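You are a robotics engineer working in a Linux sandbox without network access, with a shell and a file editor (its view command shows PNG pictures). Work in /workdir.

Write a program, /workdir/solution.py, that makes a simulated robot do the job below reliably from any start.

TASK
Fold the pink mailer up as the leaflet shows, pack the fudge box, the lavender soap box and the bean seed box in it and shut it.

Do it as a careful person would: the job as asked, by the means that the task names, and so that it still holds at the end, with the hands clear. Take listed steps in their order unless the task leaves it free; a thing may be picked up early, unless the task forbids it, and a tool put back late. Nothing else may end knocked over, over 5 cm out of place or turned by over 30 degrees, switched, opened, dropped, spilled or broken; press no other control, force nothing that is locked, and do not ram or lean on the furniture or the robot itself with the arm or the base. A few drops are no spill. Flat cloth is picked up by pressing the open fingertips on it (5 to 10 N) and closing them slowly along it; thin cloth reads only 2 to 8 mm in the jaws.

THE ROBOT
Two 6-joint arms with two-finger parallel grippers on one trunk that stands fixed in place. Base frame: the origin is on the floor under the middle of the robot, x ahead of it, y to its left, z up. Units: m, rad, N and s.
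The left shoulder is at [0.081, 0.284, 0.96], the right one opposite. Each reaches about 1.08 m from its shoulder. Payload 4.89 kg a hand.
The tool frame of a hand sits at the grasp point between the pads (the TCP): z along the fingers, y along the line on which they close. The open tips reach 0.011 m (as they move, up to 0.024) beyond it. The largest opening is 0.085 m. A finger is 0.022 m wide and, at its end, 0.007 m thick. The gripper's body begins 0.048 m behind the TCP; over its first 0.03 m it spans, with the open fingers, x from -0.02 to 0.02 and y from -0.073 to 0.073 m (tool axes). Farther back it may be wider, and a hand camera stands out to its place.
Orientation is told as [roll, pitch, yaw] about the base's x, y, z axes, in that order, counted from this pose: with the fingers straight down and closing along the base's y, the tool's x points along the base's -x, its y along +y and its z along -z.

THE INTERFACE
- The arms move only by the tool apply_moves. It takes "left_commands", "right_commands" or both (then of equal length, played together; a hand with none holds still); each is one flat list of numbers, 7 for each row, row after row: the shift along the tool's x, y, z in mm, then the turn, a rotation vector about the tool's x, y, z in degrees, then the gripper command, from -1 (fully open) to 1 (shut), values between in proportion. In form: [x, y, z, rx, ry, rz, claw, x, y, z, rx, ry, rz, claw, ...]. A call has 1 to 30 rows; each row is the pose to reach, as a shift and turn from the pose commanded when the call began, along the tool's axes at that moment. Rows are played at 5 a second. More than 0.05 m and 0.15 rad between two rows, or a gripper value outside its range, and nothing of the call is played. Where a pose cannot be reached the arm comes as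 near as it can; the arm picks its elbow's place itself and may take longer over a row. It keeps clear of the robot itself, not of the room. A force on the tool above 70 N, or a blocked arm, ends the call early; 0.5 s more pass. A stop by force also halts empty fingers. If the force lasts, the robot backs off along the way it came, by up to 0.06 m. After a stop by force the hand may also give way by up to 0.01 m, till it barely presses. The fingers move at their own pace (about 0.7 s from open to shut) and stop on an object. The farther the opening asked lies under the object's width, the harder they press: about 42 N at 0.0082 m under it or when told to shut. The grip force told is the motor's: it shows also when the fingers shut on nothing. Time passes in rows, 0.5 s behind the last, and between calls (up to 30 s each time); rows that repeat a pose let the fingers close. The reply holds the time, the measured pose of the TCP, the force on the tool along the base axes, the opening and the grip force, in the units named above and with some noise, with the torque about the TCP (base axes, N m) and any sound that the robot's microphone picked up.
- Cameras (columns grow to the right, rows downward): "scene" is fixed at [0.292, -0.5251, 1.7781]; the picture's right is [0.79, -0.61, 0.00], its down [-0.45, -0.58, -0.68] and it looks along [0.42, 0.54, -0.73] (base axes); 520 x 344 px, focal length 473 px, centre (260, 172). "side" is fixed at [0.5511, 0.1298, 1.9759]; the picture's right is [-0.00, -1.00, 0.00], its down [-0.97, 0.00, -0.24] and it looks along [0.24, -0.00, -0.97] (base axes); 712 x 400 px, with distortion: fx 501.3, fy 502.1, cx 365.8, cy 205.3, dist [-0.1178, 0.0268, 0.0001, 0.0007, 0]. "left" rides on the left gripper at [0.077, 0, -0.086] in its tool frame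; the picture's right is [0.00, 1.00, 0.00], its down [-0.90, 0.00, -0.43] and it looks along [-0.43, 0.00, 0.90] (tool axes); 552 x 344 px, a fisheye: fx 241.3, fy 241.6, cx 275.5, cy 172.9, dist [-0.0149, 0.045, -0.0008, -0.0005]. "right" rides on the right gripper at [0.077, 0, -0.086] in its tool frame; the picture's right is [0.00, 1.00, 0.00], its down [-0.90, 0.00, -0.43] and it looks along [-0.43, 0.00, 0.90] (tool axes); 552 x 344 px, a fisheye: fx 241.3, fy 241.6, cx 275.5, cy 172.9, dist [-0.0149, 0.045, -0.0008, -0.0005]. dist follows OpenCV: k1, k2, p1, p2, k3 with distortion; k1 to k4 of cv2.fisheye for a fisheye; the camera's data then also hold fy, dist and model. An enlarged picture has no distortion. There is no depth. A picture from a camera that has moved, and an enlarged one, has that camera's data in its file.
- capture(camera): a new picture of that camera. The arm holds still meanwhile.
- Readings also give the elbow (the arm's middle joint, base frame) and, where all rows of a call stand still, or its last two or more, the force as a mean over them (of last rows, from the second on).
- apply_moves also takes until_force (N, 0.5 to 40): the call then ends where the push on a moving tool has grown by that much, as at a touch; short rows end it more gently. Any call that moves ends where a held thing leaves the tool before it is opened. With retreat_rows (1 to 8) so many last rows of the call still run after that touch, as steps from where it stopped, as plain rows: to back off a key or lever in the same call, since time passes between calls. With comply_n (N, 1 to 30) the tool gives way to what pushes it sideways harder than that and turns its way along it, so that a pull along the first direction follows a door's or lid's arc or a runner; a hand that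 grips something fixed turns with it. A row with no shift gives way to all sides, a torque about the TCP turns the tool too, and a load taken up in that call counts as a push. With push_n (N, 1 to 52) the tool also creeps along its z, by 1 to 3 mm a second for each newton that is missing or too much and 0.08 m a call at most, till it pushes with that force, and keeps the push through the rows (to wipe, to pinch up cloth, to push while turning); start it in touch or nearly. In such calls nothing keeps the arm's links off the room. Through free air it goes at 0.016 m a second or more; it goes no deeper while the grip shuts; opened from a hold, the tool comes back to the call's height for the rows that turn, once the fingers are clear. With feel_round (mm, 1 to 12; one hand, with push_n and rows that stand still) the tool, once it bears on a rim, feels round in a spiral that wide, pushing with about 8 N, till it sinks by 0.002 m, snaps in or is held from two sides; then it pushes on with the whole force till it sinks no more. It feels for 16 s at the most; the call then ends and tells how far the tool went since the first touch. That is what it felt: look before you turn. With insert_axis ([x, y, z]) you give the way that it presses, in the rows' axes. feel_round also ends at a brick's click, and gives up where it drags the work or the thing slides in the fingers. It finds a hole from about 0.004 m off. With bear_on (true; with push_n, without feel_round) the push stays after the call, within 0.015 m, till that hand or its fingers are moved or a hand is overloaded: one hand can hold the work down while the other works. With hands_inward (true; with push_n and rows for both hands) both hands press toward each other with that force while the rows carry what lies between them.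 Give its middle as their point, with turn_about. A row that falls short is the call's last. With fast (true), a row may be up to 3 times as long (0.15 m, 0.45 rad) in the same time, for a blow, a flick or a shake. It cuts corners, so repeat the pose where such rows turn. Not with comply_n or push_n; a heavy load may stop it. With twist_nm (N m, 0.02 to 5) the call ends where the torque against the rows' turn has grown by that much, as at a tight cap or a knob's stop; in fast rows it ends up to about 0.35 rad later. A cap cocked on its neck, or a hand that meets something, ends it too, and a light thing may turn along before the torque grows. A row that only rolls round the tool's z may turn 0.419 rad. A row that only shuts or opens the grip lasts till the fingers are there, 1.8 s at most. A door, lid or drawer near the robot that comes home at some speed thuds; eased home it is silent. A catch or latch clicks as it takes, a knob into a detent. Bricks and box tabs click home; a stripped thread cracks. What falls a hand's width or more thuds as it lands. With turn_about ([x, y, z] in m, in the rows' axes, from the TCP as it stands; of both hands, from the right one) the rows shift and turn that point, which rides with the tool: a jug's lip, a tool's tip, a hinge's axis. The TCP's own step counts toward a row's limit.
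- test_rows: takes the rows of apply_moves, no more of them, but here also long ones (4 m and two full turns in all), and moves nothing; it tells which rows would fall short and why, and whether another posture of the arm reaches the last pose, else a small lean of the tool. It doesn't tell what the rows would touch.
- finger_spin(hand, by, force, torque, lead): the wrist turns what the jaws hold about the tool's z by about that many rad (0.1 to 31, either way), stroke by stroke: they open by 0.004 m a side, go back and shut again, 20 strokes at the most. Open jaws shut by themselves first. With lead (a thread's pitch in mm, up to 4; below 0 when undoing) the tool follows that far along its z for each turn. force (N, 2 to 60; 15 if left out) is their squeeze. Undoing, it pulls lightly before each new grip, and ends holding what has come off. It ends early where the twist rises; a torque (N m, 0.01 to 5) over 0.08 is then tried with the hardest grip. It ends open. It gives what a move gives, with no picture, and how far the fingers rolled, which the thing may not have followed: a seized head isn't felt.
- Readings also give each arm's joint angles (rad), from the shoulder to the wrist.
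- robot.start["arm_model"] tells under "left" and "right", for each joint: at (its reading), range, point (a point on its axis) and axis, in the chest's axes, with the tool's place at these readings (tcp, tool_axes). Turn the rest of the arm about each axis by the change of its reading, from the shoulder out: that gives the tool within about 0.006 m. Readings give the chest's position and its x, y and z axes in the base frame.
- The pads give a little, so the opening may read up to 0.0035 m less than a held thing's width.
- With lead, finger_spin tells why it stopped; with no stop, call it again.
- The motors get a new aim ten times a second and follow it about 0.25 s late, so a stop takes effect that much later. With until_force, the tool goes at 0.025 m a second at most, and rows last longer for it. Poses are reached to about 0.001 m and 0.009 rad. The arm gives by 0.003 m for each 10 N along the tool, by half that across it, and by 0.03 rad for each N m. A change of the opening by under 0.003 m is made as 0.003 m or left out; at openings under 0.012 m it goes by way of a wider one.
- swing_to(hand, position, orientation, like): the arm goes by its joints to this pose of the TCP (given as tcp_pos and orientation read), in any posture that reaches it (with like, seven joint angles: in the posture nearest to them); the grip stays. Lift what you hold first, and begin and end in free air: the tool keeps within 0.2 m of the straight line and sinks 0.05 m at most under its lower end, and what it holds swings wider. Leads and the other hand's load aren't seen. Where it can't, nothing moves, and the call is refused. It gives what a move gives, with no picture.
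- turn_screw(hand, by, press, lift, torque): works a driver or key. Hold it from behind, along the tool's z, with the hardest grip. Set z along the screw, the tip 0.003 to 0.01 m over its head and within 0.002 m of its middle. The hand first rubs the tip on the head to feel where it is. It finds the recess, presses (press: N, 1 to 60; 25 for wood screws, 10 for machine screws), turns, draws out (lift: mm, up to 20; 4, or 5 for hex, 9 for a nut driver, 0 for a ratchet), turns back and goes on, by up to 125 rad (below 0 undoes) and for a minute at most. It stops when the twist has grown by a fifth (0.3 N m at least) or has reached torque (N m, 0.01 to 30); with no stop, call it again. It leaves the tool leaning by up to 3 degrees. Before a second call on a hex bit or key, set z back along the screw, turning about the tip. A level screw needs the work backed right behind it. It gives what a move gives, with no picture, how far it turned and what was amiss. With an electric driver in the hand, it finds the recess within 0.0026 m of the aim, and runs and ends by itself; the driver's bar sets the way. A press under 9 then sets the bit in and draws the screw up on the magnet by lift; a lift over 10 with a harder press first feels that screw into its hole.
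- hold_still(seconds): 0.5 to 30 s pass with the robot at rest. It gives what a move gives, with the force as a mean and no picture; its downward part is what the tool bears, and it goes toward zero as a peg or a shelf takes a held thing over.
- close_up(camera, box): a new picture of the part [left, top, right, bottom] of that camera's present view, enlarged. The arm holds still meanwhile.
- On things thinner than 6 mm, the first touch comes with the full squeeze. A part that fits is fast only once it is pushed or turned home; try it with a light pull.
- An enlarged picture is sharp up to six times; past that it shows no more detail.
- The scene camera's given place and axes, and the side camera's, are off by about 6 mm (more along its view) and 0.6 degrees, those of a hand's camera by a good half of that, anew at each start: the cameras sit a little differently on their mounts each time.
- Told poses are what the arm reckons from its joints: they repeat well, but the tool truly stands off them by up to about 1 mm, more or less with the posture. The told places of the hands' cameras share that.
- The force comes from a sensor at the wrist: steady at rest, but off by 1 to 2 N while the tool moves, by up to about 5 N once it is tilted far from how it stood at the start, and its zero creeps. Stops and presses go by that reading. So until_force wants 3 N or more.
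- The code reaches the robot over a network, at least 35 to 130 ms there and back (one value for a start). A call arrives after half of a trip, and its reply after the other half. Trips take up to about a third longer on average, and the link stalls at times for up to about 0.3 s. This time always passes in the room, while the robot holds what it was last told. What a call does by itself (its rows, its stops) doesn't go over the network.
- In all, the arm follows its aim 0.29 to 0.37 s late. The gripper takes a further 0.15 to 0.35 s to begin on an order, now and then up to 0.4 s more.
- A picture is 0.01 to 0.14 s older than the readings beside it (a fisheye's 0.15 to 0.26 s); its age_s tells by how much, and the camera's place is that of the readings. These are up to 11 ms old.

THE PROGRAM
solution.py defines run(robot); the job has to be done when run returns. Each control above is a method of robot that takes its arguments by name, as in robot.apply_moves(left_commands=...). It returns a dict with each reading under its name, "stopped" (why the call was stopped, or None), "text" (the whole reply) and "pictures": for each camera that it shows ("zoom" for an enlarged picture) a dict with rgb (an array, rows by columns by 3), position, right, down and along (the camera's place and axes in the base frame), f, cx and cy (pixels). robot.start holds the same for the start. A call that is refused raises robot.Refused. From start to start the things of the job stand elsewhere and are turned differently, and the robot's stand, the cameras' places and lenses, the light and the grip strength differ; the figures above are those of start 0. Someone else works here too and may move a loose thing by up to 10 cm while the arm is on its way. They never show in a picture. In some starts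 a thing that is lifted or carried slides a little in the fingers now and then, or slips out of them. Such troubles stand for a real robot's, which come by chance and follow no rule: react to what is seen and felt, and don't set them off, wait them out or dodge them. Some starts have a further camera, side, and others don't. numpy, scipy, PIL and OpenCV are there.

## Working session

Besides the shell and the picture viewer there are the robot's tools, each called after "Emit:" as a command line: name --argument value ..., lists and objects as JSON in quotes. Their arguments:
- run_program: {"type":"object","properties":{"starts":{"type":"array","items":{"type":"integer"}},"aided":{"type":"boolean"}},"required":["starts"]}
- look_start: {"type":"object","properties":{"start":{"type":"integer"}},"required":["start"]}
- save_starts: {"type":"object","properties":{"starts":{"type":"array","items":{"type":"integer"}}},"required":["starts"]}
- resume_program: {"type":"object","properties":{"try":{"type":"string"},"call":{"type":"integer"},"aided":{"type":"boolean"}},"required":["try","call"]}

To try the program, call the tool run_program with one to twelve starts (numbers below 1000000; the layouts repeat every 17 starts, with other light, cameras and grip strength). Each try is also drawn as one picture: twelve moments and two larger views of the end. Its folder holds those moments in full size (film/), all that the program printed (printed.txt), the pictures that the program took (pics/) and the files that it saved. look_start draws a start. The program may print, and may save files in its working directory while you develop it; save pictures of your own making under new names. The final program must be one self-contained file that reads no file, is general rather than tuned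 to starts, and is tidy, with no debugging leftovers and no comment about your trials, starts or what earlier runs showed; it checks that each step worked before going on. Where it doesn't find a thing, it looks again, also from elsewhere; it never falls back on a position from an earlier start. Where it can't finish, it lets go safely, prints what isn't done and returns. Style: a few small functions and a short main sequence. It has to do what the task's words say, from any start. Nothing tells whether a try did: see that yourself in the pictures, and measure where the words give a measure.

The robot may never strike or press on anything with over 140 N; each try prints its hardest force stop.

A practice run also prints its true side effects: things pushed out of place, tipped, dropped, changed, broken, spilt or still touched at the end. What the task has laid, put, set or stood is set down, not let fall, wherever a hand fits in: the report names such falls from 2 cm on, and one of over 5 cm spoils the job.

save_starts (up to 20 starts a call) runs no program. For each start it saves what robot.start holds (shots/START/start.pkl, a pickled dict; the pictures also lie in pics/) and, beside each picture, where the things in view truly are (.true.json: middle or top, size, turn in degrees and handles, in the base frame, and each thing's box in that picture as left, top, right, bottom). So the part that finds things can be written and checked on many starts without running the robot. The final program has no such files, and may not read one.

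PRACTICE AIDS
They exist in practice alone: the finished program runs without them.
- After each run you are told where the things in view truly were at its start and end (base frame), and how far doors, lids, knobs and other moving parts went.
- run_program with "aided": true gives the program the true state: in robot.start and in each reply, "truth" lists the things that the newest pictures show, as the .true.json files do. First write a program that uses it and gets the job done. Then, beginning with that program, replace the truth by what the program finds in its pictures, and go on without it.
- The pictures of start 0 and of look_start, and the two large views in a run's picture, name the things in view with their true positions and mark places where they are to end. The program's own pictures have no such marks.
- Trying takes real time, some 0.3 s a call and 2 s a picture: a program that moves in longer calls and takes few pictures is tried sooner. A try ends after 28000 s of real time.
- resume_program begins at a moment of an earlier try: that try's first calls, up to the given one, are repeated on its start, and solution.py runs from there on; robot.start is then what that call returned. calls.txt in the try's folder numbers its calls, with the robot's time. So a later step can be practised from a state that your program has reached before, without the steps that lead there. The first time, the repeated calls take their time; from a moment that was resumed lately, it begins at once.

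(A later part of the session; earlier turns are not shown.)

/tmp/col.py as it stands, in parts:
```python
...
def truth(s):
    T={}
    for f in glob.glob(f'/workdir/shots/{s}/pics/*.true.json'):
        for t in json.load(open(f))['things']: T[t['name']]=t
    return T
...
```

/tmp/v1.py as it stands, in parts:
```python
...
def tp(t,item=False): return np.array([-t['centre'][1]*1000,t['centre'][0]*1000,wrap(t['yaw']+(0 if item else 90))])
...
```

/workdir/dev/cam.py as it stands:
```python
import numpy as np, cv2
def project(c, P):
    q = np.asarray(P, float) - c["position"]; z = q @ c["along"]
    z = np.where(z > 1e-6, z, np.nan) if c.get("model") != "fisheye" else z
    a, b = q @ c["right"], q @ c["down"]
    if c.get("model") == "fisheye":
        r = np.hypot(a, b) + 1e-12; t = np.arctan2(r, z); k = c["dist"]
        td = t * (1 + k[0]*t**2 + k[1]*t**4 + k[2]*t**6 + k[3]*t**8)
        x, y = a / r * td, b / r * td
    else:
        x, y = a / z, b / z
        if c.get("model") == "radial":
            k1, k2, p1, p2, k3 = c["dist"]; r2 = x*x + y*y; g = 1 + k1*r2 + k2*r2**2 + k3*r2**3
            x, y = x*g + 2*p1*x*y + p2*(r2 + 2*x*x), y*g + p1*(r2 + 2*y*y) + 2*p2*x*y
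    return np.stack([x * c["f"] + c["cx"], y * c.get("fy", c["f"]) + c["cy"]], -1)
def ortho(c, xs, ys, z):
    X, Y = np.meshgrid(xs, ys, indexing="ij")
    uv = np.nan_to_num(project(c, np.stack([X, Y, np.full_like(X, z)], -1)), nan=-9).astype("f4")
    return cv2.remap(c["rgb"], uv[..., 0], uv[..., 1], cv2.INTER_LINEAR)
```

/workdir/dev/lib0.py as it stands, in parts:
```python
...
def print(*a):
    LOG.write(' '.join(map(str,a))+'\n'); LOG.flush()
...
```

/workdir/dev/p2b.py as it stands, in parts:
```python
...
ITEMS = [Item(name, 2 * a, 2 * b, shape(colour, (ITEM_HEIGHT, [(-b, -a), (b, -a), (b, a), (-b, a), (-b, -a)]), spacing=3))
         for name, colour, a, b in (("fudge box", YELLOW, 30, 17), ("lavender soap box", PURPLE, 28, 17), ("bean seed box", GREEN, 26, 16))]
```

```bash
cd /workdir; cat dev/lib0.py; cat dev/sim.py; cat dev/loc.py
```

```text
import json, re, time
import numpy as np
from scipy.spatial.transform import Rotation as Rot, Slerp
np.set_printoptions(precision=1, suppress=True, linewidth=200)
LOG = open('log.txt','w')
def print(*a):
    LOG.write(' '.join(map(str,a))+'\n'); LOG.flush()
T0 = time.time()
DOWN = np.diag([-1.0, 1.0, -1.0])
TIP = 24.0

def unit(v):
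    v = np.asarray(v, float); return v / np.linalg.norm(v)
def rotm(axis, deg):
    return Rot.from_rotvec(unit(axis) * np.radians(deg)).as_matrix()
def frame(z, cam):
    z = unit(z); x = np.asarray(cam, float); x = unit(x - z * (x @ z))
    return np.column_stack([x, np.cross(z, x), z])

class Rig:
    dec = 0
    def __init__(s, robot):
        s.robot = robot; s.last = robot.start; s.cmd = {}; s.grip = {}; s.n = 0
        for h in ("left", "right"):
            s.cmd[h] = s.meas(h); s.grip[h] = float(np.clip(1 - 2 * s.last[h + "_opening"] / 0.085, -1, 1))
        s.pics = dict(robot.start.get('pictures') or {}); s.O = np.zeros(3); s.B = np.eye(3)
    def meas(s, h):
        return np.array(s.last[h + "_tcp_pos"]) * 1000, Rot.from_euler("xyz", s.last[h + "_orientation"]).as_matrix() @ DOWN
    def set_box(s, xyz, yaw):
        s.O = np.array(xyz, float); s.B = rotm([0, 0, 1], yaw)
    def box_truth(s):
        m = [t for t in s.last["truth"] if t["name"] == "pink mailer"][0]
        s.set_box([m["centre"][0] * 1000, m["centre"][1] * 1000, 740], m["yaw"])
    def W(s, p, R, tip=TIP):
        R = s.B @ R
        return s.O + s.B @ np.asarray(p, float) - R[:, 2] * tip, R
    def L(s, pose, tip=TIP):
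        p, R = pose
        return s.B.T @ (p + R[:, 2] * tip - s.O), s.B.T @ R
    def rows(s, h, way, step, turn):
        p, R = s.cmd[h]; g = s.grip[h]; out = []
        for w in way:
            p2, R2 = w[0], w[1]; g2 = w[2] if len(w) > 2 else g
            rv = Rot.from_matrix(R.T @ R2).as_rotvec()
            n = max(1, int(np.ceil(max(np.linalg.norm(p2 - p) / step, np.degrees(np.linalg.norm(rv)) / turn) - 1e-6)))
            for k in range(1, n + 1):
                out.append((p + (p2 - p) * k / n, R @ Rot.from_rotvec(rv * k / n).as_matrix(), g + (g2 - g) * k / n))
            p, R, g = p2, R2, g2
        return out
    def move(s, left=None, right=None, step=40, turn=8, tag="", **kw):
        for h in s.cmd:
            if np.linalg.norm(s.last[h + "_contact_force"]) < 2.5 and np.linalg.norm(s.meas(h)[0] - s.cmd[h][0]) > 1.8: s.cmd[h] = (s.meas(h)[0], s.cmd[h][1])
        plan = {h: s.rows(h, w, step, turn) for h, w in (("left", left), ("right", right)) if w}
        n = max(map(len, plan.values()))
        for h in plan: plan[h] += [plan[h][-1]] * (n - len(plan[h]))
        i = 0
        while i < n:
            args = {}
            for h, rows in plan.items():
                p0, R0 = s.cmd[h]; flat = []
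                for p, R, g in rows[i:i + 30]:
                    flat += [*(R0.T @ (p - p0)), *np.degrees(Rot.from_matrix(R0.T @ R).as_rotvec()), g]
                args[h + "_commands"] = [float(x) for x in flat]
            before = dict(s.cmd)
            s.last = s.robot.apply_moves(**args, **kw); s.n += 1
            why = s.last["stopped"]
            extra = [l for l in s.last["text"].split("\n") if not re.match(r"time|chest|(left|right)[_ ](tcp|ori|cont|torq|open|fing|joint|elbow)", l) and l.strip()]
            if extra: print("   text:", extra)
            for h, rows in plan.items():
                p, R, g = rows[i:i + 30][-1]; s.cmd[h] = (p, R); s.grip[h] = g
            if why:
                m = re.search(r"row (\d+)", why); k = int(m.group(1)) if m else 1
                for h, rows in plan.items():
                    pm, Rm = s.meas(h); s.cmd[h] = (pm, Rm); s.grip[h] = rows[i + k - 1][2]
                    if m and "row's line" in why:
                        pts = [before[h]] + rows[i:i + 30]
                        a, b = pts[k - 1][0], pts[k][0]; d = b - a
                        s.cmd[h] = (a + (pm - a) @ d / max(d @ d, 1e-9) * d, pts[k][1])
                if "left the tool" not in why: break
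                i += k - 1
                for h, rows in plan.items(): rows.insert(i, rows[i])
                i += 1; n += 1
                continue
            i += 30
            if "push_n" in kw:
                for h in plan: s.cmd[h] = s.meas(h)
            for h in plan:
                e = np.linalg.norm(s.meas(h)[0] - s.cmd[h][0]); ea = np.degrees(Rot.from_matrix(s.meas(h)[1].T @ s.cmd[h][1]).magnitude())
                if e > 9 + 0.6 * np.linalg.norm(s.last[h + "_contact_force"]) or ea > 12:
                    s.log(tag, list(plan)); print(s.last["text"][-300:]); raise Stop("fell short")
        s.log(tag, list(plan))
        return s.last
    def test(s, **poses):
        args = {}
        for h, way in poses.items():
            p0, R0 = s.cmd[h]
            args[h + "_commands"] = [float(x) for p, R, g in way for x in [*(R0.T @ (p - p0)), *np.degrees(Rot.from_matrix(R0.T @ R).as_rotvec()), g]]
        s.n += 1
        return s.robot.test_rows(**args)
    def log(s, tag, hands=("left", "right")):
        r = s.last; t = f"#{s.n} {tag} t={r['time']:.0f}/{time.time()-T0:.0f}"
        for h in hands:
            p, R = s.L(s.meas(h)); e = s.B.T @ (s.meas(h)[0] - s.cmd[h][0])
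            t += f" | {h[0]} {p} e{e} F{s.B.T @ np.array(r[h + '_contact_force'])}" + (f" op{r[h + '_opening'] * 1000:.1f}" + (f" ff{r[h + '_finger_force']:.0f}" if r[h + '_finger_force'] > 2 else '') if r[h + '_opening'] > 0.0003 else "")
        if r["stopped"]: t += " STOP " + str(r["stopped"])[11:80]
        snd = [l for l in r["text"].split("\n") if re.search("sound|click|thud|heard|crack", l)]
        if snd: t += " SOUND " + " ".join(snd)[:120]
        if "truth" in r:
            T = r["truth"]; m = [x for x in T if x["name"] == "pink mailer"]
            t += " | "
            if m: t += f"box{s.B.T @ (np.array(m[0]['centre']) * 1000 - s.O)} yaw{m[0]['yaw']} tilt{m[0]['tilt']} "
            t += " ".join("".join(w[0] for w in x["name"].split()[2:]).upper() + f"={x['now']:.{s.dec}f}" for x in T if "moves" in x and abs(x["now"]) > 0.5)
        print(t)
    def snap(s, cam, centre=None, half=150):
        if centre is None:
            r = s.robot.capture(camera=cam)
        else:
            if cam not in s.pics: s.pics[cam] = s.robot.capture(camera=cam)["pictures"][cam]
            c = s.pics[cam]
            q = s.O + s.B @ np.array(centre, float) - c["position"] * 1000; z = q @ c["along"]
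            x, y, w = q @ c["right"] / z * c["f"] + c["cx"], q @ c["down"] / z * c["f"] + c["cy"], half / z * c["f"]
            H, Wd = c["rgb"].shape[:2]
            r = s.robot.close_up(camera=cam, box=[int(max(0, x - w)), int(max(0, y - w * .6)), int(min(Wd, x + w)), int(min(H, y + w * .6))])
        s.n += 1
        if "truth" in r: s.last = {**s.last, "truth": r["truth"]}
        return r
    def hold(s, t=1, tag="hold"):
        s.last = s.robot.hold_still(seconds=t); s.n += 1; s.log(tag)
    def ang(s, name):
        for x in s.last["truth"]:
            if "moves" in x and "".join(w[0] for w in x["name"].split()[2:]).upper() == name: return x["now"]
        return float("nan")

class Stop(Exception): pass
def run(robot):
    try: main(robot)
    except Stop as e: print("STOPPED", e)
"""my own rough replica of the blank and the grippers, for designing motions"""
import warnings; warnings.simplefilter('ignore')
import numpy as np, mujoco, pickle, cv2
from scipy.spatial import ConvexHull
from scipy.spatial.transform import Rotation as Rot
DOWN=np.diag([-1.,1,-1]); TH=1.4
def rect(u0,u1,v0,v1): return [(u0,v0),(u1,v0),(u1,v1),(u0,v1)]
def mir(P,su=1,sv=1): return [(a*su,b*sv) for a,b in P]
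EAR=[(97.2,114.1),(119.7,112),(143.7,98.3),(143.7,60.5),(140,57),(97.2,57)]
WING=[(86.8,213.3),(139.7,194.7),(139.7,163),(114.3,132.3),(102,123.3),(86.8,118.7)]
# name: parent, hinge point, axis, crease length, polygons
PAN={'base':(None,(0,0),None,0,[rect(-88.7,88.7,-54,54)]+[mir(p,s) for s in(1,-1) for p in (rect(93.3,98.3,-54,54),rect(88.7,93.3,-17,17),rect(88.7,93.3,39.3,54),rect(88.7,93.3,-54,-39.3))]),
 'front wall':('base',(0,-54),(-1,0),190,[rect(-94.8,94.8,-116.3,-54)]),
 'back wall':('base',(0,54),(1,0),190,[rect(-94.8,94.8,54,117)]),
 'lid':('back wall',(0,117),(1,0),174,[rect(-86.8,86.8,117,221.5)]),
 'tuck':('lid',(0,221.5),(1,0),164,[[(-82,221.5),(82,221.5),(82,255),(76,270),(60,277),(-60,277),(-76,270),(-82,255)]])}
for s,n in((1,'right'),(-1,'left')):
    PAN[n+' front ear']=('front wall',(94.8*s,-85),(0,-s),57,[mir(EAR,s,-1)])
    PAN[n+' back ear']=('back wall',(94.8*s,85),(0,-s),57,[mir(EAR,s)])
    PAN[n+' lid wing']=('lid',(86.8*s,165),(0,-s),95,[mir(WING,s)])
    PAN[n+' outer wall']=('base',(98.3*s,0),(0,-s),108,[mir(rect(98.3,161.2,-55,55),s)])
    PAN[n+' wall top']=(n+' outer wall',(161.2*s,0),(0,-s),102,[mir(rect(161.2,168.2,-51,51),s)])
    PAN[n+' inner wall']=(n+' wall top',(168.2*s,0),(0,-s),102,[mir([(168.2,-51),(227.8,-48.2),(227.8,48.2),(168.2,51)],s)]+[mir(rect(226,230.5,18.5,38),s,t) for t in(1,-1)])
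def prism(P,z0,z1): return np.array([(a,b,z) for a,b in P for z in(z0,z1)],float)
def boxv(x0,x1,y0,y1,z0,z1): return prism(rect(x0,x1,y0,y1),z0,z1)
def slab(P,hx): return np.array([(x,a,b) for a,b in P for x in(-hx,hx)],float)
def stadium(a,b,r): return [(p[0]+r*np.cos(t),p[1]+r*np.sin(t)) for p in(a,b) for t in np.arange(8)*np.pi/4]
def cyl(r,z0,z1): return prism([(r*np.cos(t),r*np.sin(t)) for t in np.arange(12)*np.pi/6],z0,z1)
def f(v): return ' '.join('%.6g'%x for x in np.ravel(v))
def bodygap(W,h):
    a=np.hypot(np.maximum(W[:,0]-0.16,0),np.maximum(W[:,2]-0.83,0))-0.062
    b=np.hypot(np.hypot(W[:,0]-0.06,abs(W[:,1])-0.42),np.maximum(W[:,2]-1.02,0))-0.145
    return min(a.min(),b.min())
class Refused(Exception): pass
def opening(q): return 2*(13.2+37*np.cos(q)-44*np.sin(q)-7.5)
QS=np.linspace(-0.02,0.95,200); QSHUT=np.interp(0,-opening(QS),QS)
class Sim:
    Refused=Refused
    def __init__(s,centre,yaw,edge,start=10,mu=0.5,items=(),ty=1.6e-3,pad=None):
        s.fixed={}; s.ty=ty; s.meshes=[]; s.info={}
        st=pickle.load(open(f'/workdir/shots/{start}/start.pkl','rb')); s.arm=st['arm_model']; s.chest=np.array(st['chest position'])
        s.q={h:np.array(s.arm[h]['at']) for h in('left','right')}
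        def geom(V,col,name,extra=''):
            V=np.array(V)/1000; n=f'{name}#{len(s.info)}'; s.info[n]=(V,col); lo,hi=V.min(0),V.max(0)
            if len(V)==8 and ((abs(V-lo)<1e-9)|(abs(V-hi)<1e-9)).all(): return f'<geom name="{n}" type="box" pos="{f((lo+hi)/2)}" size="{f((hi-lo)/2)}" {extra}/>'
            s.meshes.append(f'<mesh name="{n}" vertex="{f(V)}"/>')
            return f'<geom name="{n}" type="mesh" mesh="{n}" {extra}/>'
        def panel(n):
            par,p,ax,L,polys=PAN[n]; pp=PAN[par][1] if par else (0,0)
            x=f'<body name="{n}" pos="{f(np.r_[np.subtract(p,pp),0]/1000)}"><joint name="{n}" axis="{ax[0]} {ax[1]} 0" damping="{L*4e-5}" armature="2e-5"/>' if par else f'<body name="base" pos="{centre[0]/1000} {centre[1]/1000} 0.7414" euler="0 0 {yaw}"><freejoint/>'
            col=(200,170,240) if 'ear' not in n and 'wing' not in n else (150,150,250)
            if 'inner' in n or n=='tuck': col=(230,150,210)
            for i,P in enumerate(polys): x+=geom(prism([np.subtract(q,p) for q in P],-TH,TH),col,n,f'density="160" contype="1" conaffinity="{9 if i==0 and "top" not in n else 1}"')
            return x+''.join(panel(c) for c in PAN if PAN[c][0]==n)+'</body>'
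        eq='';act=''
        def hand(h):
            nonlocal eq,act
            ct=2 if h=='left' else 4
            G=f'contype="{ct}" conaffinity="{7-ct}" priority="1" friction="{pad or mu}" density="1500"'; c=(90,90,90) if h=='left' else (120,90,60); o=np.array([0,0,40.])
            x=f'<body name="{h}" gravcomp="1">'+''.join(f'<joint name="{h}{a}" type="slide" axis="{f(np.eye(3)[i])}" stiffness="2600" damping="160" armature="1"/>' for i,a in enumerate('xyz'))+f'<joint name="{h}r" type="ball" stiffness="33" damping="2" armature="0.01"/>'
            for V,n in((slab([(-15,-48),(15,-48),(42,-80),(42,-103),(-42,-103),(-42,-80)],19),'palm'),(cyl(39,-260,-103),'wrist'),(boxv(65,97,-14,14,-116,-84),'camera'),(np.r_[boxv(38,40,-5,5,-128,-116),boxv(68,70,-5,5,-112,-100)],'stalk'),(boxv(-58,-25,-20,20,-120,-83),'backbox')):
                x+=geom(V+o,c,f'{h} {n}',G)
            for k,m in enumerate((1,-1)):
                M=np.array([1,m,1]); J=f'axis="{m} 0 0" armature="0.003" damping="0.1"'
                x+=f'<body gravcomp="1" pos="{f((np.array([0,30.6,-83.1])*M+o)/1000)}"><joint name="{h}o{k}" {J}/>'+geom(slab(stadium((31.5,-4.1),(37.6,43.5),7),13.5)*M,c,f'{h} coupler',G)+geom(slab(stadium((0,0),(31.5,-4.1),5),6)*M,c,f'{h} driver',G)+'</body>'
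                x+=f'<body gravcomp="1" pos="{f((np.array([0,13.2,-77.1])*M+o)/1000)}"><joint name="{h}s{k}" {J}/>'+geom(slab(stadium((0,0),(37,44),6),19.5)*M,c,f'{h} link',G)
                x+=f'<body gravcomp="1" pos="{f(np.array([0,37,44])*M/1000)}"><joint name="{h}f{k}" {J}/>'
                x+=geom(boxv(-11,11,-7.5,-1,6.6,44.1)*M,(200,200,200),f'{h} pad',G)+geom(slab([(-2,4),(6,4),(6,38.4),(-2,39)],8)*M,c,f'{h} backing',G)+geom(slab(stadium((0,0),(18,-6.5),6),13)*M,c,f'{h} follower',G)+'</body></body>'
            for j,sg in(('o0',1),('o1',1),('s1',1),('f0',-1),('f1',-1)): eq+=f'<joint joint1="{h}{j}" joint2="{h}s0" polycoef="0 {sg} 0 0 0" solref="0.005 1" solimp="0.99 0.999 0.001"/>'
            act+=f'<position name="{h}" joint="{h}s0" kp="65" kv="1.5" forcerange="-4.8 4.8"/>'
            return x+'</body>'
        its=''.join(f'<body name="{n}" pos="{p[0]/1000} {p[1]/1000} 0.749" euler="0 0 {p[2]}"><freejoint/>'+geom(boxv(-a/2,a/2,-b/2,b/2,-9,9),(60,220,220),n,'density="700" contype="1" conaffinity="9"')+'</body>' for n,(a,b),p in items)
        body=geom(boxv(edge,edge+750,-650,650,715,740),(150,160,150),'table','contype="8" conaffinity="6"')+panel('base')+hand('left')+hand('right')+its
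        xml=f'<mujoco><option timestep="0.002" iterations="20" tolerance="1e-6" integrator="implicitfast" cone="elliptic" impratio="10"/><default><geom friction="{mu}" solref="0.005 1" solimp="0.99 0.999 0.001"/></default><asset>{"".join(s.meshes)}</asset><worldbody>{body}</worldbody><equality>{eq}</equality><actuator>{act}</actuator></mujoco>'
        s.m=m=mujoco.MjModel.from_xml_string(xml); s.d=d=mujoco.MjData(m); s.items=items
        s.hn=[n for n in PAN if n!='base']; s.hj=np.array([m.joint(n).id for n in s.hn]); s.ha=m.jnt_qposadr[s.hj]
        s.Ty=np.array([PAN[n][3] for n in s.hn])*ty; s.rest=np.zeros(len(s.hn)); s.top=np.zeros(len(s.hn)); s.relax=np.zeros(len(s.hn))
        s.cmd={};s.aim={};s.g={};s.ga={}; s.adr={h:m.jnt_qposadr[m.joint(h+'x').id] for h in('left','right')}
        for h in('left','right'):
            s.cmd[h]=(np.array(st[h+'_tcp_pos']),Rot.from_euler('xyz',st[h+'_orientation']).as_matrix()@DOWN); s.g[h]=-1; s.ga[h]=0.
            s.aim[h]=s.pq(*s.cmd[h]); d.qpos[s.adr[h]:s.adr[h]+7]=s.aim[h]
        s.faces={}; s.shots=[]; s.touch={}; s.warn=set(); s.body={}; s.gname=[m.geom(i).name.split('#')[0] for i in range(m.ngeom)]
        s.play({h:[s.aim[h]] for h in s.aim},{h:[-1] for h in s.aim},0.1); s.start=s.reply()
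    def save(s): return pickle.dumps((s.d.time,s.d.qpos.copy(),s.d.qvel.copy(),s.rest,s.top,s.relax,s.cmd,s.aim,s.g,s.ga,s.q))
    def load(s,b):
        s.d.time,s.d.qpos[:],s.d.qvel[:],s.rest,s.top,s.relax,s.cmd,s.aim,s.g,s.ga,s.q=pickle.loads(b); s.tick(); s.start=s.reply()
    def tray(s,pose=True):
        A={'front wall':88,'back wall':88}
        for n in('left','right'): A.update({n+' front ear':89.5,n+' back ear':89.5,n+' outer wall':90,n+' wall top':88,n+' inner wall':92})
        for n,a in A.items():
            s.fixed[n]=a
            if pose: s.d.qpos[s.ha[s.hn.index(n)]]=np.radians(a)
        for _ in range(50): s.tick()
        s.start=s.reply()
    def pq(s,p,R):
        q=Rot.from_matrix(R).as_quat(); return np.r_[p-R[:,2]*0.04,q[3],q[:3]]
    def tick(s,fast=1):
        m,d=s.m,s.d; th=np.degrees(d.qpos[s.ha]); s.top=np.maximum(s.top,abs(th))
        back=np.maximum(13,5+0.45*s.top); e=th-s.rest; fwd=e*np.where(s.rest<0,-1,1)>0
        s.relax+=(np.where(fwd&(abs(e)>0.8*back*(1-s.relax)),0.18,s.relax)-s.relax)*0.01*fast/6
        lim=np.where(fwd,back*(1-s.relax),15); s.rest=th-np.clip(e,-lim,lim)
        m.jnt_stiffness[s.hj]=s.Ty/np.radians(back); m.qpos_spring[s.ha]=np.radians(s.rest)
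        for n,a in s.fixed.items():
            i=s.hn.index(n); m.jnt_stiffness[s.hj[i]]=8; m.qpos_spring[s.ha[i]]=np.radians(a)
        for i,h in enumerate(('left','right')):
            m.qpos_spring[s.adr[h]:s.adr[h]+7]=s.aim[h]
            w=85*(1-s.g[h])/2 if s.g[h]<0.99 else -9; t=np.interp(-w,-opening(QS),QS); s.ga[h]+=np.clip(t-s.ga[h],-0.012,0.012); d.ctrl[i]=s.ga[h]
        mujoco.mj_step(m,d,5)
    def force(s,h):
        m,d=s.m,s.d; F=np.zeros(3); w=np.zeros(6)
        for i in range(d.ncon):
            c=d.contact[i]; a,b=s.gname[c.geom1],s.gname[c.geom2]
            sg=[n.split()[0]==h and n not in PAN for n in(a,b)]
            if sg[0]!=sg[1]:
                mujoco.mj_contactForce(m,d,i,w); F+=(1 if sg[1] else -1)*(c.frame.reshape(3,3).T@w[:3])
        return F
    def contacts(s):
        m,d=s.m,s.d; w=np.zeros(6); out={}
        for i in range(d.ncon):
            c=d.contact[i]; k=tuple(sorted((s.gname[c.geom1],s.gname[c.geom2]))); mujoco.mj_contactForce(m,d,i,w); out[k]=out.get(k,0)+w[0]
        return out
    def play(s,P,G,tail=0.5,dur=None,until=None):
        hs=list(P); n=len(P[hs[0]]); prev={h:s.pq(*s.cmd[h]) for h in hs}; F0={h:s.force(h) for h in hs}
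        for k in range(n+1):
            N=int((dur[k] if dur else 0.2)*100) if k<n else int(tail*100); kk=min(k,n-1)
            for h in hs:
                s.g[h]=G[h][kk]
                if P[h][kk][3:]@prev[h][3:]<0: P[h][kk][3:]*=-1
                if s.aim[h][3:]@prev[h][3:]<0: s.aim[h][3:]*=-1
            for j in range(N):
                for h in hs:
                    t=prev[h]+(P[h][kk]-prev[h])*(j+1)/N; a=s.aim[h]+(t-s.aim[h])*0.09; a[3:]/=np.linalg.norm(a[3:]); s.aim[h]=a
                s.tick()
                if j%5==4:
                    for c,v in s.contacts().items(): s.touch[c]=max(s.touch.get(c,0),v)
                    for h in hs:
                        F=s.force(h)
                        if np.linalg.norm(F)>70 or (until and np.linalg.norm(F-F0[h])>until):
                            for x in hs:
                                s.cmd[x]=s.pose(x); s.aim[x]=s.pq(*s.cmd[x])
                            for _ in range(50): s.tick()
                            return f"stopped in row {kk+1} ({h} hand): force"
            prev={h:P[h][kk] for h in hs}
    def pose(s,h):
        b=s.d.body(h); R=b.xmat.reshape(3,3).copy(); return b.xpos+R[:,2]*0.04,R
    def fk(s,h,q):
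        A=s.arm[h]; R=np.eye(3); t=np.zeros(3); pts=[];axs=[]
        for i in(0,1,3,4,5,6):
            a,p=np.array(A['axis'][i]),np.array(A['point'][i]); pts.append(R@p+t+s.chest); axs.append(R@a)
            Q=cv2.Rodrigues(a*(q[i]-A['at'][i]))[0]; t=t+R@(p-Q@p); R=R@Q
        return R@A['tcp']+t+s.chest,R@np.array(A['tool_axes']).T,np.array(pts),np.array(axs)
    def ik(s,h,p,R):
        q=s.q[h].copy(); I=[0,1,3,4,5,6]
        for it in range(30):
            p0,R0,pts,ax=s.fk(h,q); e=np.r_[p-p0,cv2.Rodrigues(R@R0.T)[0].ravel()]
            if abs(e).max()<2e-4: break
            J=np.r_[np.cross(ax,p0-pts).T,ax.T]; dq=np.linalg.solve(J.T@J+1e-5*np.eye(6),J.T@e); q[I]+=dq*min(1,0.3/abs(dq).max())
        else: s.warn.add(f'{h} unreachable')
        if abs(q-s.q[h]).max()>0.6: s.warn.add(f'{h} joint jump')
        s.q[h]=q; r=np.array(s.arm[h]['range'])
        for i in I:
            if not r[i,0]+0.05<q[i]<r[i,1]-0.05: s.warn.add(f'{h} joint{i} limit')
        W=pts[3:5]; gap=bodygap(W,h)
        if gap<0.012: s.body[h]=min(s.body.get(h,1),gap)
        if abs(np.sin(q[5]))<0.2: s.warn.add(f'{h} wrist singular')
    def links(s,h):
        p,R,P,A=s.fk(h,s.q[h]); e=P[2]-A[2]*((P[2]-P[4])@A[2]); w=P[3]
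        sh=P[1]+A[1]*((P[2]-P[1])@A[1]); el=P[2]+A[2]*((P[4]-P[2])@A[2])*1.0; w1=P[3]+A[3]*((P[4]-P[3])@A[3])*0
        return [(sh,P[2],0.055),(P[2],el,0.058),(el,P[4],0.04),(P[4],P[3],0.042),(P[4],P[5],0.042),(P[5],p-R[:,2]*0.11,0.04)]
    def apply_moves(s,left_commands=None,right_commands=None,until_force=None,**kw):
        P={};G={};end={};dur=None;Q={}
        for h,c in(('left',left_commands),('right',right_commands)):
            if c is None: continue
            c=np.reshape(c,(-1,7)); p0,R0=s.cmd[h]; P[h]=[];G[h]=c[:,6]; last=(p0,R0)
            assert len(c)<=30 and abs(c[:,6]).max()<=1.000001
            dur=dur or [0.2]*len(c)
            for k,r in enumerate(c):
                p,R=p0+R0@r[:3]/1000,R0@Rot.from_rotvec(np.radians(r[3:6])).as_matrix(); P[h].append(s.pq(p,R)); s.ik(h,p,R); Q.setdefault(h,[]).append(s.q[h])
                dp=np.linalg.norm(p-last[0]); da=Rot.from_matrix(last[1].T@R).magnitude(); assert dp<0.0501 and da<0.42,(dp,da)
                if until_force: dur[k]=max(dur[k],dp/0.025)
                if dp<1e-6 and da<1e-6 and abs(r[6]-(c[k-1,6] if k else s.g[h]))>0.05: dur[k]=max(dur[k],0.7)
                last=(p,R)
            end[h]=last
        for k in range(len(dur)):
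            Ls=[]
            for h in('left','right'):
                p,R,Pt,A=s.fk(h,Q[h][k] if h in Q else s.q[h]); z=R[:,2]
                segs=[(Pt[2],Pt[3],0.05),(Pt[3]+(Pt[3]-Pt[4])*0.1,Pt[4],0.045),(Pt[4],p-z*0.242,0.045),(p-z*0.27,p-z*0.11,0.041),(p-z*0.1+R[:,0]*0.08,p-z*0.1-R[:,0]*0.04,0.022),(p-z*.08+R[:,1]*0.05,p-z*.08-R[:,1]*0.05,0.02)]
                Ls.append(np.array([np.r_[a+(b-a)*t,r] for a,b,r in segs for t in np.linspace(0,1,12)]))
            gap=(np.linalg.norm(Ls[0][:,None,:3]-Ls[1][None,:,:3],axis=2)-Ls[0][:,None,3]-Ls[1][None,:,3]).min()
            if gap<0.012: s.body['arms']=min(s.body.get('arms',1),gap)
        stop=s.play(P,G,dur=dur,until=until_force)
        if not stop: s.cmd.update(end)
        return s.reply(stop)
    def hold_still(s,seconds):
        for _ in range(50): s.tick(seconds*2)
        s.d.time+=seconds-0.5
        return s.reply()
    def reply(s,stop=None):
        d=s.d; r={'stopped':stop,'time':d.time,'text':'','pictures':{}}
        for h in('left','right'):
            p,R=s.pose(h); r[h+'_tcp_pos']=p; r[h+'_orientation']=Rot.from_matrix(R@DOWN).as_euler('xyz'); r[h+'_contact_force']=s.force(h); r[h+'_torque']=np.zeros(3)
            r[h+'_opening']=max(0,opening(d.joint(h+'s0').qpos[0]))/1000; r[h+'_joint angles']=s.q[h]
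        T=[]
        for n,b in [('pink mailer','base')]+[(i[0],i[0]) for i in s.items]:
            R=d.body(b).xmat.reshape(3,3); T.append({'name':n,'centre':d.body(b).xpos.copy(),'yaw':round(np.degrees(np.arctan2(R[1,0],R[0,0])),1),'tilt':int(np.degrees(np.arccos(min(1,R[2,2]))))})
        r['truth']=T+[{'name':'pink mailer '+n,'moves':'turns','now':np.degrees(a)} for n,a in zip(s.hn,d.qpos[s.ha])]
        r['arm_model']=s.arm; r['chest position']=s.chest
        return r
    def report(s,thr=0.3):
        out=[f'{a}~{b}:{v:.0f}' for (a,b),v in s.touch.items() if v>thr and not('table' in(a,b) and (a in PAN or b in PAN))]
        out=[o.replace('left ','L').replace('right ','R').replace(' wall','W') for o in out]+sorted(s.warn)+[f'!!{h} GAP {v*1000:.0f}' for h,v in s.body.items()]; s.body={}; s.touch={}; s.warn=set(); return ' '.join(out)
    def render(s,look,az,el,half=0.2,W=480,H=360,arms=False):
        az,el=np.radians([az,el]); z=np.array([np.cos(az)*np.cos(el),np.sin(az)*np.cos(el),-np.sin(el)]); x=np.array([np.sin(az),-np.cos(az),0]); C=np.array([x,np.cross(z,x),z]); k=W/2/half
        img=np.full((H,W,3),255,np.uint8); zb=np.full((H,W),9.,'f4'); ids=np.zeros((H,W),int); n=0; solids=[]
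        for name,(V,col) in s.info.items():
            b=s.d.body(s.m.geom(name).bodyid[0]); solids.append((name,V,col,b.xmat.reshape(3,3),b.xpos))
        if arms:
            for h in s.q:
                for i,(a,b,r) in enumerate(s.links(h)):
                    u=b-a; L=np.linalg.norm(u); Q=Rot.align_vectors([u],[[0,0,1]])[0].as_matrix(); solids.append((f'a{h}{i}',cyl(r,-r*.8,L+r*.8),(230,210,190),Q,a))
        for name,V,col,R,t in solids:
            if name not in s.faces:
                hull=ConvexHull(V); E=np.unique(hull.equations.round(6),axis=0); s.faces[name]=[(e[:3],V[abs(V@e[:3]+e[3])<5e-6]) for e in E]
            for nrm,Pts in s.faces[name]:
                nn=C@R@nrm
                if nn[2]>-1e-3 or len(Pts)<3: continue
                Q=(Pts@R.T+t-look)@C.T; px=Q[:,:2]*k+[W/2,H/2]; x0,y0=np.maximum(px.min(0).astype(int),0); x1,y1=np.minimum(px.max(0).astype(int)+2,[W,H])
                if x1<=x0 or y1<=y0: continue
                mask=np.zeros((y1-y0,x1-x0),np.uint8); cv2.fillConvexPoly(mask,cv2.convexHull(((px-[x0,y0])*16).astype(np.int32)),1,shift=4)
                X,Y=np.meshgrid((np.arange(x0,x1)-W/2)/k,(np.arange(y0,y1)-H/2)/k); Z=np.clip((nn@Q[0]-nn[0]*X-nn[1]*Y)/nn[2],Q[:,2].min(),Q[:,2].max())
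                ok=(mask>0)&(Z<zb[y0:y1,x0:x1]); n+=1; zb[y0:y1,x0:x1][ok]=Z[ok]; ids[y0:y1,x0:x1][ok]=n
                img[y0:y1,x0:x1][ok]=np.minimum(255,np.array(col)*(0.6+0.5*abs(nn@[0.35,0.5,0.8])))
        e=np.zeros((H,W),bool); e[1:]|=ids[1:]!=ids[:-1]; e[:,1:]|=ids[:,1:]!=ids[:,:-1]; img[e]=img[e]*0.55
        return img
    def shot(s,tag,views=((-35,30),),half=0.22,at=(0,0,0.06),arms=False):
        for az,el in views:
            im=s.render(s.d.body('base').xpos+at,az,el,half,arms=arms); cv2.putText(im,tag,(4,16),0,0.5,(0,0,200),1); s.shots.append(im)
    def sheet(s,cols=4,path='/workdir/my/s.png'):
        if not s.shots: return
        I=s.shots+[np.zeros_like(s.shots[0])]*(-len(s.shots)%cols); cv2.imwrite(path,np.vstack([np.hstack(I[i:i+cols]) for i in range(0,len(I),cols)]))
import sys,time,builtins,os; sys.path.insert(0,'/workdir/dev')
from sim import *
def env(*files):
    os.chdir('/tmp'); ns={}
    for fn in files:
        exec(compile(open('/workdir/dev/'+fn).read(),fn,'exec'),ns); ns['print']=builtins.print
    return ns
import re
def setup(*files,state=None,shots=None,views=((-35,30),),half=0.22,quiet=(),pose=((593,10),-90,565),tray=False,**kw):
    ns=env('lib0.py',*files); S=Sim(*pose,**kw)
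    if state: S.load(open(f'/tmp/{state}.st','rb').read())
    if tray: S.tray(not state)
    Rig=ns['Rig']
    def log(g,tag,hands=('left','right')):
        if not tag: return
        r=g.last; m=r['truth'][0]; t=f"{tag} t={r['time']:.0f} "+' '.join(f"{h[0]}F{g.B.T@r[h+'_contact_force']}" for h in hands)+f" box{g.B.T@(m['centre']*1000-g.O)} y{m['yaw']} t{m['tilt']} "
        t+=" ".join("".join(w[0] for w in x["name"].split()[2:]).upper()+f"={x['now']:.0f}" for x in r['truth'] if "moves" in x and abs(x["now"])>2 and x["name"][12:] not in S.fixed)
        print(t+(' STOP' if r['stopped'] else ''),'|',S.report())
        if shots is None or re.search(shots,tag): S.shot(tag,views,half)
    Rig.log=log; Rig.snap=lambda *a,**k:None
    g=Rig(S)
    for h in('left','right'): g.cmd[h]=(S.cmd[h][0]*1000,S.cmd[h][1]); g.grip[h]=S.g[h]
    g.box_truth(); g.edge=pose[2]
    return ns,S,g
def keep(S,name): open(f'/tmp/{name}.st','wb').write(S.save())
```

```bash
cd /workdir; cat dev/e20.py; cat dev/mk dev/lg dev/mont dev/last; cat /tmp/v1.py; cat /tmp/v3.py; cat /tmp/col.py | head -30
```

```text
import json
def run(robot):
    rig = Rig(robot); out = {"truth": {t["name"]: t for t in robot.start["truth"]}, "views": [], "touch": []}
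    def note(tag):
        for t in rig.reading.get("truth", []): out["truth"][t["name"]] = t
        out["views"].append((tag, {n: (t["centre"], t["yaw"]) for n, t in out["truth"].items() if "yaw" in t and "centre" in t}))
    try:
        for k in range(4):
            survey(rig, k); rig.wait(0.5); note(f"survey{k}")
        for it in ITEMS:
            t = out["truth"][it.name]; p = np.array([-t["centre"][1] * 1000, min(t["centre"][0] * 1000, 920), wrap(t["yaw"], 180)]); s = 1 if p[0] > 0 else -1
            look(rig, {s: Pose([0, -10, 110], UPRIGHT)}, p); rig.wait(0.5); note(it.name)
        rig.move({s: [Pose([s * 480, 690, 150], UPRIGHT), Pose([s * 520, 690, 25], UPRIGHT)] for s in HAND}, ORIGIN)
        for s in HAND:
            f0 = rig.force(s); rig.go(s, [Pose([s * 520, 690, -15], UPRIGHT)], frame=ORIGIN, step=3, until_force=4)
            a = [rig.pose(s, measured=True).tip[2], (rig.force(s) - f0)[2], rig.reading["stopped"]]
            z = rig.pose(s).tip[2]
            rig.go(s, [Pose([s * 520, 690, z - 3], UPRIGHT)] * 4, frame=ORIGIN); a += [rig.pose(s, measured=True).tip[2], (rig.force(s) - f0)[2]]
            rig.go(s, [Pose([s * 520, 690, 40], UPRIGHT), Pose([s * 400, 500, 40], UPRIGHT), Pose([s * 400, 500, -12], UPRIGHT)], frame=ORIGIN)
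            f0 = rig.force(s); rig.go(s, [Pose([s * 400, 680, -12], UPRIGHT)], frame=ORIGIN, step=5, until_force=4)
            a += [rig.pose(s, measured=True).tip[1] + 11, (rig.force(s) - f0)[1]]
            rig.go(s, [Pose([s * 400, 520, -12], UPRIGHT), Pose([s * 400, 520, 100], UPRIGHT)], frame=ORIGIN)
            out["touch"].append(a)
    except Unfinished as e: print(e)
    json.dump(out, open("out.json", "w"))
#!/bin/bash
cd /workdir/dev; cat "$@" > ../solution.py; python3 -m py_compile ../solution.py
#!/bin/bash
# lg <run glob> [grep] [width]
cd /workdir; for d in $(ls -d runs/$1*); do echo "== $d"; cat $d/log.txt 2>/dev/null | grep -vE '^#[0-9]+  t=|text:' | grep -E "${2:-.}" | sed -E 's/ op85\..//g; s/ tilt0//; s/\[ +/[/g; s/  +/ /g; s/ e\[-?[01]\.[0-9]? +-?[01]\.[0-9]? +-?[01]\.[0-9]? ?\]//g; s/ [LR][FB]E=(8[89]|9[01])//g; s/SOUND heard://' | cut -c1-${3:-220}; done
#!/usr/bin/env python3
import sys,glob,cv2,numpy as np
# mont [run|-] cols [scale] [names...]
a=sys.argv[1:]
d=sorted(glob.glob('/workdir/runs/*'))[-1] if a[0]=='-' else sorted(glob.glob(f'/workdir/runs/{a[0]}*'))[-1]
cols=int(a[1]); sc=float(a[2]) if len(a)>2 else 1
fs=[f for f in sorted(glob.glob(d+'/pics/*.png')) if not f.split('/')[-1].startswith('000')]
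if len(a)>3:
    if a[3]=='film': fs=sorted(glob.glob(d+'/film/*.png'))
    elif ':' in a[3]: i,j=[int(x) if x else None for x in a[3].split(':')]; fs=fs[i:j]
    else: fs=[f for n in a[3:] for f in fs if f.split('/')[-1].startswith(n)]
ims=[cv2.imread(f) for f in fs]
ims=[cv2.resize(i,None,fx=sc,fy=sc,interpolation=cv2.INTER_AREA if sc<1 else cv2.INTER_CUBIC) for i in ims]
H=max(i.shape[0] for i in ims); W=max(i.shape[1] for i in ims)
out=np.zeros((H*((len(ims)+cols-1)//cols),W*min(cols,len(ims)),3),np.uint8)
for k,(i,f) in enumerate(zip(ims,fs)):
    i=i.copy(); cv2.putText(i,f.split('/')[-1][:-4],(4,16),0,0.5,(0,255,255),1)
    out[k//cols*H:k//cols*H+i.shape[0],k%cols*W:k%cols*W+i.shape[1]]=i
cv2.imwrite('/workdir/my/m.png',out); print(out.shape)
#!/bin/bash
cd /workdir; d=$(ls -d runs/* | tail -1); date; echo $d; cat $d/log.txt 2>/dev/null | grep -vE '^#[0-9]+  t=' | sed -E 's/ op85\..//g; s/ tilt0//; s/\[ +/[/g; s/  +/ /g; s/ e\[-?[01]\.[0-9]? +-?[01]\.[0-9]? +-?[01]\.[0-9]? ?\]//g' | cut -c1-${1:-260} || ls $d; ls $d/pics | grep png | grep -v ^000 | tr '\n' ' '
import sys,time; sys.path.insert(0,'/tmp'); sys.path.insert(0,'/workdir/dev')
from col import truth,pickle,json,np,cv2
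ns={}; [exec(open(f'/workdir/dev/{f}.py').read(),ns) for f in('p1','p2','p2b')]; globals().update({k:v for k,v in ns.items() if k[0]!='_'})
np.set_printoptions(precision=1,suppress=True,linewidth=200)
def load(f):
    c=json.load(open(f+'.json')); c['rgb']=cv2.imread(f+'.png')[...,::-1].copy(); return c
def tp(t,item=False): return np.array([-t['centre'][1]*1000,t['centre'][0]*1000,wrap(t['yaw']+(0 if item else 90))])
class R: pass
def newrig(s=9):
    r=R(); r.start=pickle.load(open(f'/workdir/shots/{s}/start.pkl','rb')); return Rig(r)
if __name__=='__main__':
    rig=newrig(); views=[View(rig,-1,load('/workdir/runs/028_start9/pics/016_left')),View(rig,1,load('/workdir/runs/028_start9/pics/017_right'))]
    t=time.time(); p=search(views,BLANK,range(0,360,4)); print(p,time.time()-t); print(refine(rig,views,BLANK,p),time.time()-t); print(refine(rig,views,BLANK,p,True),rig.mount,time.time()-t)
    T=truth(9)
    for it in ITEMS:
        p=search(views,it.shape,range(0,180,10)); print(p,refine(rig,views,it.shape,p),tp(T[it.name],1),time.time()-t)
from v1 import *
import glob
AREA=((-560,560),(560,1100))
def data(d):
    s=int(d.split('start')[1]); rig=newrig(s); fs=sorted(f[:-4] for f in glob.glob(d+'/pics/*.png') if '/000' not in f)
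    V=[View(rig,1 if 'right' in f else -1,load(f)) for f in fs]; return s,rig,V,truth(s)
def e(p,t,per=360): return np.r_[p[:2]-t[:2],wrap(p[2]-t[2],per)]
def P(out): print(out.replace('  ',' ').replace('[ ','['))
if __name__=='__main__':
  for d in sorted(glob.glob('/workdir/runs/031*')):
    s,rig,W,T=data(d); t=tp(T['pink mailer']); t0=time.time()
    p=search(W[:2],BLANK,range(0,360,4),AREA); p=refine(rig,W[:2],BLANK,p); out=f'{s} {time.time()-t0:.1f}s raw {e(p,t)} {agreement(W[:2],BLANK,p):.2f}'
    p=refine(rig,W[:8],BLANK,p,True); P(out+f' cal {e(p,t)} {agreement(W[:8],BLANK,p):.2f} {rig.mount[1]} {rig.mount[-1]}')
    out='    '
    for k in range(8):
        p1=refine(rig,W[k:k+1],BLANK,p); out+=f'{e(p1,p)}{agreement(W[k:k+1],BLANK,p):.1f}'
    P(out); out='    '
    for k,it in enumerate(ITEMS):
        t=tp(T[it.name],1); p=search(W[:2],it.shape,range(0,180,10),AREA); p=refine(rig,W[:2],it.shape,p); p2=refine(rig,W[8+k:9+k],it.shape,p); out+=f'{e(p,t,180)}{agreement(W[:2],it.shape,p):.2f} {e(p2,t,180)}{agreement(W[8+k:9+k],it.shape,p2):.2f} | '
    P(out)
import sys; sys.path.insert(0,'/workdir/dev')
import pickle,json,glob,numpy as np,cv2
from cam import project
from sim import PAN
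def truth(s):
    T={}
    for f in glob.glob(f'/workdir/shots/{s}/pics/*.true.json'):
        for t in json.load(open(f))['things']: T[t['name']]=t
    return T
def dense(P,n=6):
    P=np.array(P,float); return np.concatenate([np.linspace(a,b,n,endpoint=False) for a,b in zip(P,np.roll(P,-1,0))])
def draw(c,polys,t,z):
    m=np.zeros(c['rgb'].shape[:2],np.uint8); a=np.radians(t['yaw']); R=np.array([[np.cos(a),-np.sin(a)],[np.sin(a),np.cos(a)]])
    for P in polys:
        Q=dense(P)/1000@R.T+t['centre'][:2]; cv2.fillPoly(m,[np.round(project(c,np.c_[Q,np.full(len(Q),z)])).astype(np.int32)],1)
    return m
def lin(rgb): 
    v=(rgb.astype('f4')+0.5)/257; return (-np.log(1-v**2.2*0.999))
if __name__=='__main__':
  W=900; img=np.full((W,W,3),255,np.uint8); img2=img.copy(); rng=np.random.default_rng(0)
  for s in range(1,57):
    st=pickle.load(open(f'/workdir/shots/{s}/start.pkl','rb')); T=truth(s)
    for h in('left','right'):
        c=st['pictures'][h]; L=np.log(lin(cv2.GaussianBlur(c['rgb'],(0,0),0.8))); A=L[...,0]-L[...,1]; B=L[...,2]-L[...,1]
        ok=np.ones(A.shape,np.uint8); ok[195:]=0; ok[c['rgb'].max(2)<25]=0
        m=draw(c,[p for n in PAN for p in PAN[n][4]],T['pink mailer'],0.743); K=np.ones((11,11))
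        lab={'pink':cv2.erode(m,K)}
        tb=draw(c,[[(0,-550),(400,-550),(400,550),(0,550)]],{'yaw':0,'centre':np.array([0.64,0])},0.74)&(1-cv2.dilate(m,K))
        for n,(a,b) in(('fudge box',(60,34)),('lavender soap box',(56,34)),('bean seed box',(52,32))):
            if n in T: k=draw(c,[[(-a/2,-b/2),(a/2,-b/2),(a/2,b/2),(-a/2,b/2)]],T[n],0.757); lab[n]=cv2.erode(k,np.ones((5,5))); tb&=1-cv2.dilate(k,np.ones((21,21)))
```

View /workdir/start0/pics/000_side.png

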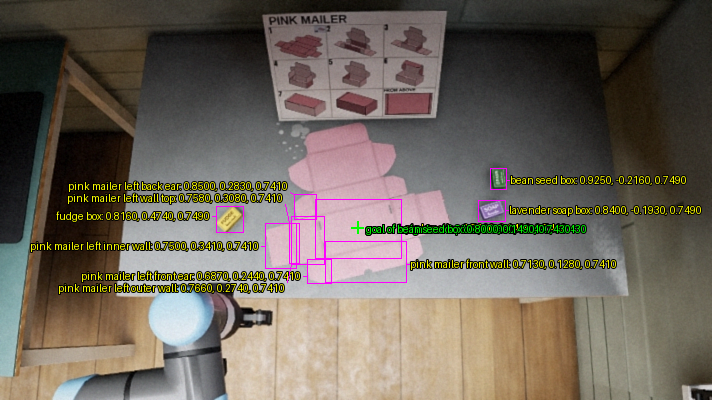

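```bash
cd /workdir; cat > /tmp/lay.py <<'E'
from v1 import *
import glob
for s in range(17):
    T=truth(s if s else 17); m=tp(T['pink mailer'])
    print(s,m,[ (tp(T[i.name],1)).round().astype(int).tolist() for i in ITEMS], [ (n,np.round([-t['centre'][1]*1000,t['centre'][0]*1000]).astype(int).tolist()) for n,t in T.items() if 'centre' in t and n not in ['pink mailer']+[i.name for i in ITEMS] and 'moves' not in t])
print(T)
E
cd /tmp; python3 lay.py | cut -c1-1500
```

```text
0 [-148.  796.   13.] [[-474, 816, -41], [193, 840, -71], [216, 925, 3]] []
1 [-48. 789.  78.] [[-233, 640, 59], [174, 636, 110], [325, 854, -14]] []
2 [-104.  802.  133.] [[-496, 764, 164], [162, 893, 142], [88, 885, 5]] []
3 [ -7. 796. 173.] [[-326, 794, -117], [239, 971, -95], [289, 724, 96]] []
4 [-84. 726. -37.] [[-363, 909, -40], [363, 793, 120], [252, 803, 175]] []
5 [ 70. 744.  10.] [[-176, 905, -52], [317, 916, 104], [228, 971, -163]] []
6 [-120.  703.   17.] [[-396, 811, -71], [171, 755, -41], [137, 924, -178]] []
7 [120. 702. -29.] [[-258, 680, -27], [429, 751, 153], [416, 866, 71]] []
8 [  10.  778. -133.] [[-336, 734, 85], [367, 728, 162], [235, 975, -51]] []
9 [ 17. 746. -21.] [[-297, 798, 103], [399, 878, -107], [398, 700, -130]] []
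10 [-28. 731.   3.] [[-374, 695, 166], [233, 653, 126], [421, 785, -78]] []
11 [-22. 739. -18.] [[-408, 779, -71], [311, 827, -146], [197, 812, 85]] []
12 [ 17. 754. -13.] [[-263, 946, -136], [273, 959, -30], [418, 711, 158]] []
13 [ 73. 799. 131.] [[-404, 736, 42], [294, 765, -21], [315, 985, 162]] []
14 [151. 746.   4.] [[-160, 852, -26], [377, 858, -63], [487, 782, 134]] []
15 [-108.  819. -138.] [[-436, 748, -19], [222, 810, 138], [264, 686, 63]] []
16 [-81. 733.  26.] [[-320, 755, 178], [166, 754, 94], [250, 852, -155]] []
{'pink mailer': {'name': 'pink mailer', 'centre': [0.733, 0.081, 0.741], 'size': [0.196, 0.108, 0.003], 'yaw': -64.0, 'tilt': 0, 'foot_top_z': [0.74, 0.743], 'box': [152, 152, 261, 228]}, 'fudge box': {'name': 'fudge box', 'centre': [0.755, 0.32, 0.749], 'size': [0.06, 0.034, 0.018], 'yaw': 178.0, 'tilt': 0, 'foot_top_z': [0.74, 0.758], 'box': [317, 193, 340, 225]}, 'pink mailer inside': {'name': 'pink mailer inside', 'top': [0.737, 0.083, 0.743], 'size': [0.152, 0.081], 'yaw': -64.0}, 'lavender soap box': {'name': 'lavender soap box', 'centre': [0.754, -0.166, 0.749], 'size': [0.056, 0.034, 0.018], 'yaw': 94.0, 'tilt': 0, 'foot_top_z': [0.74, 0.758], 'box': [93, 193, 119, 212]}, 'bean seed box': {'name': 'bean seed box', 'centre': [0.852, -0.25, 0.749], 'size': [0.052, 0.032, 0.018], 'yaw': -155.0, 'tilt': 0, 'foot_top_z': [0.74, 0.758], 'box': [83, 220, 106, 245]}, 'pink mailer left front ear': {'name': 'pink mailer left front ear', 'centre': [0.606, 0.151, 0.741], 'handles': [[0.601, 0.169, 0.741]], 'moves': 'turns', 'axis': [0.9, 0.44, 0.0], 'pivot': [0.614, 0.129, 0.741], 'now': -0.0, 'shut_open': [90.0, 0.0], 'box': [214, 116, 255, 151]}, 'pink mailer left inner wall': {'name': 'pink mailer left inner wall', 'centre': [0.646, 0.26, 0.741], 'handles':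 [[0.636, 0.281, 0.741]], 'moves': 'turns', 'axis': [0.9, 0.44, 0.0], 'pivot': [0.66, 0.232, 0.741], 'now': 0.0, 'shut_open': [90.0, 0.0], 'box': [269, 123, 324, 185]}, 'pink mailer left wall top': {'name': 'pink mailer left
```

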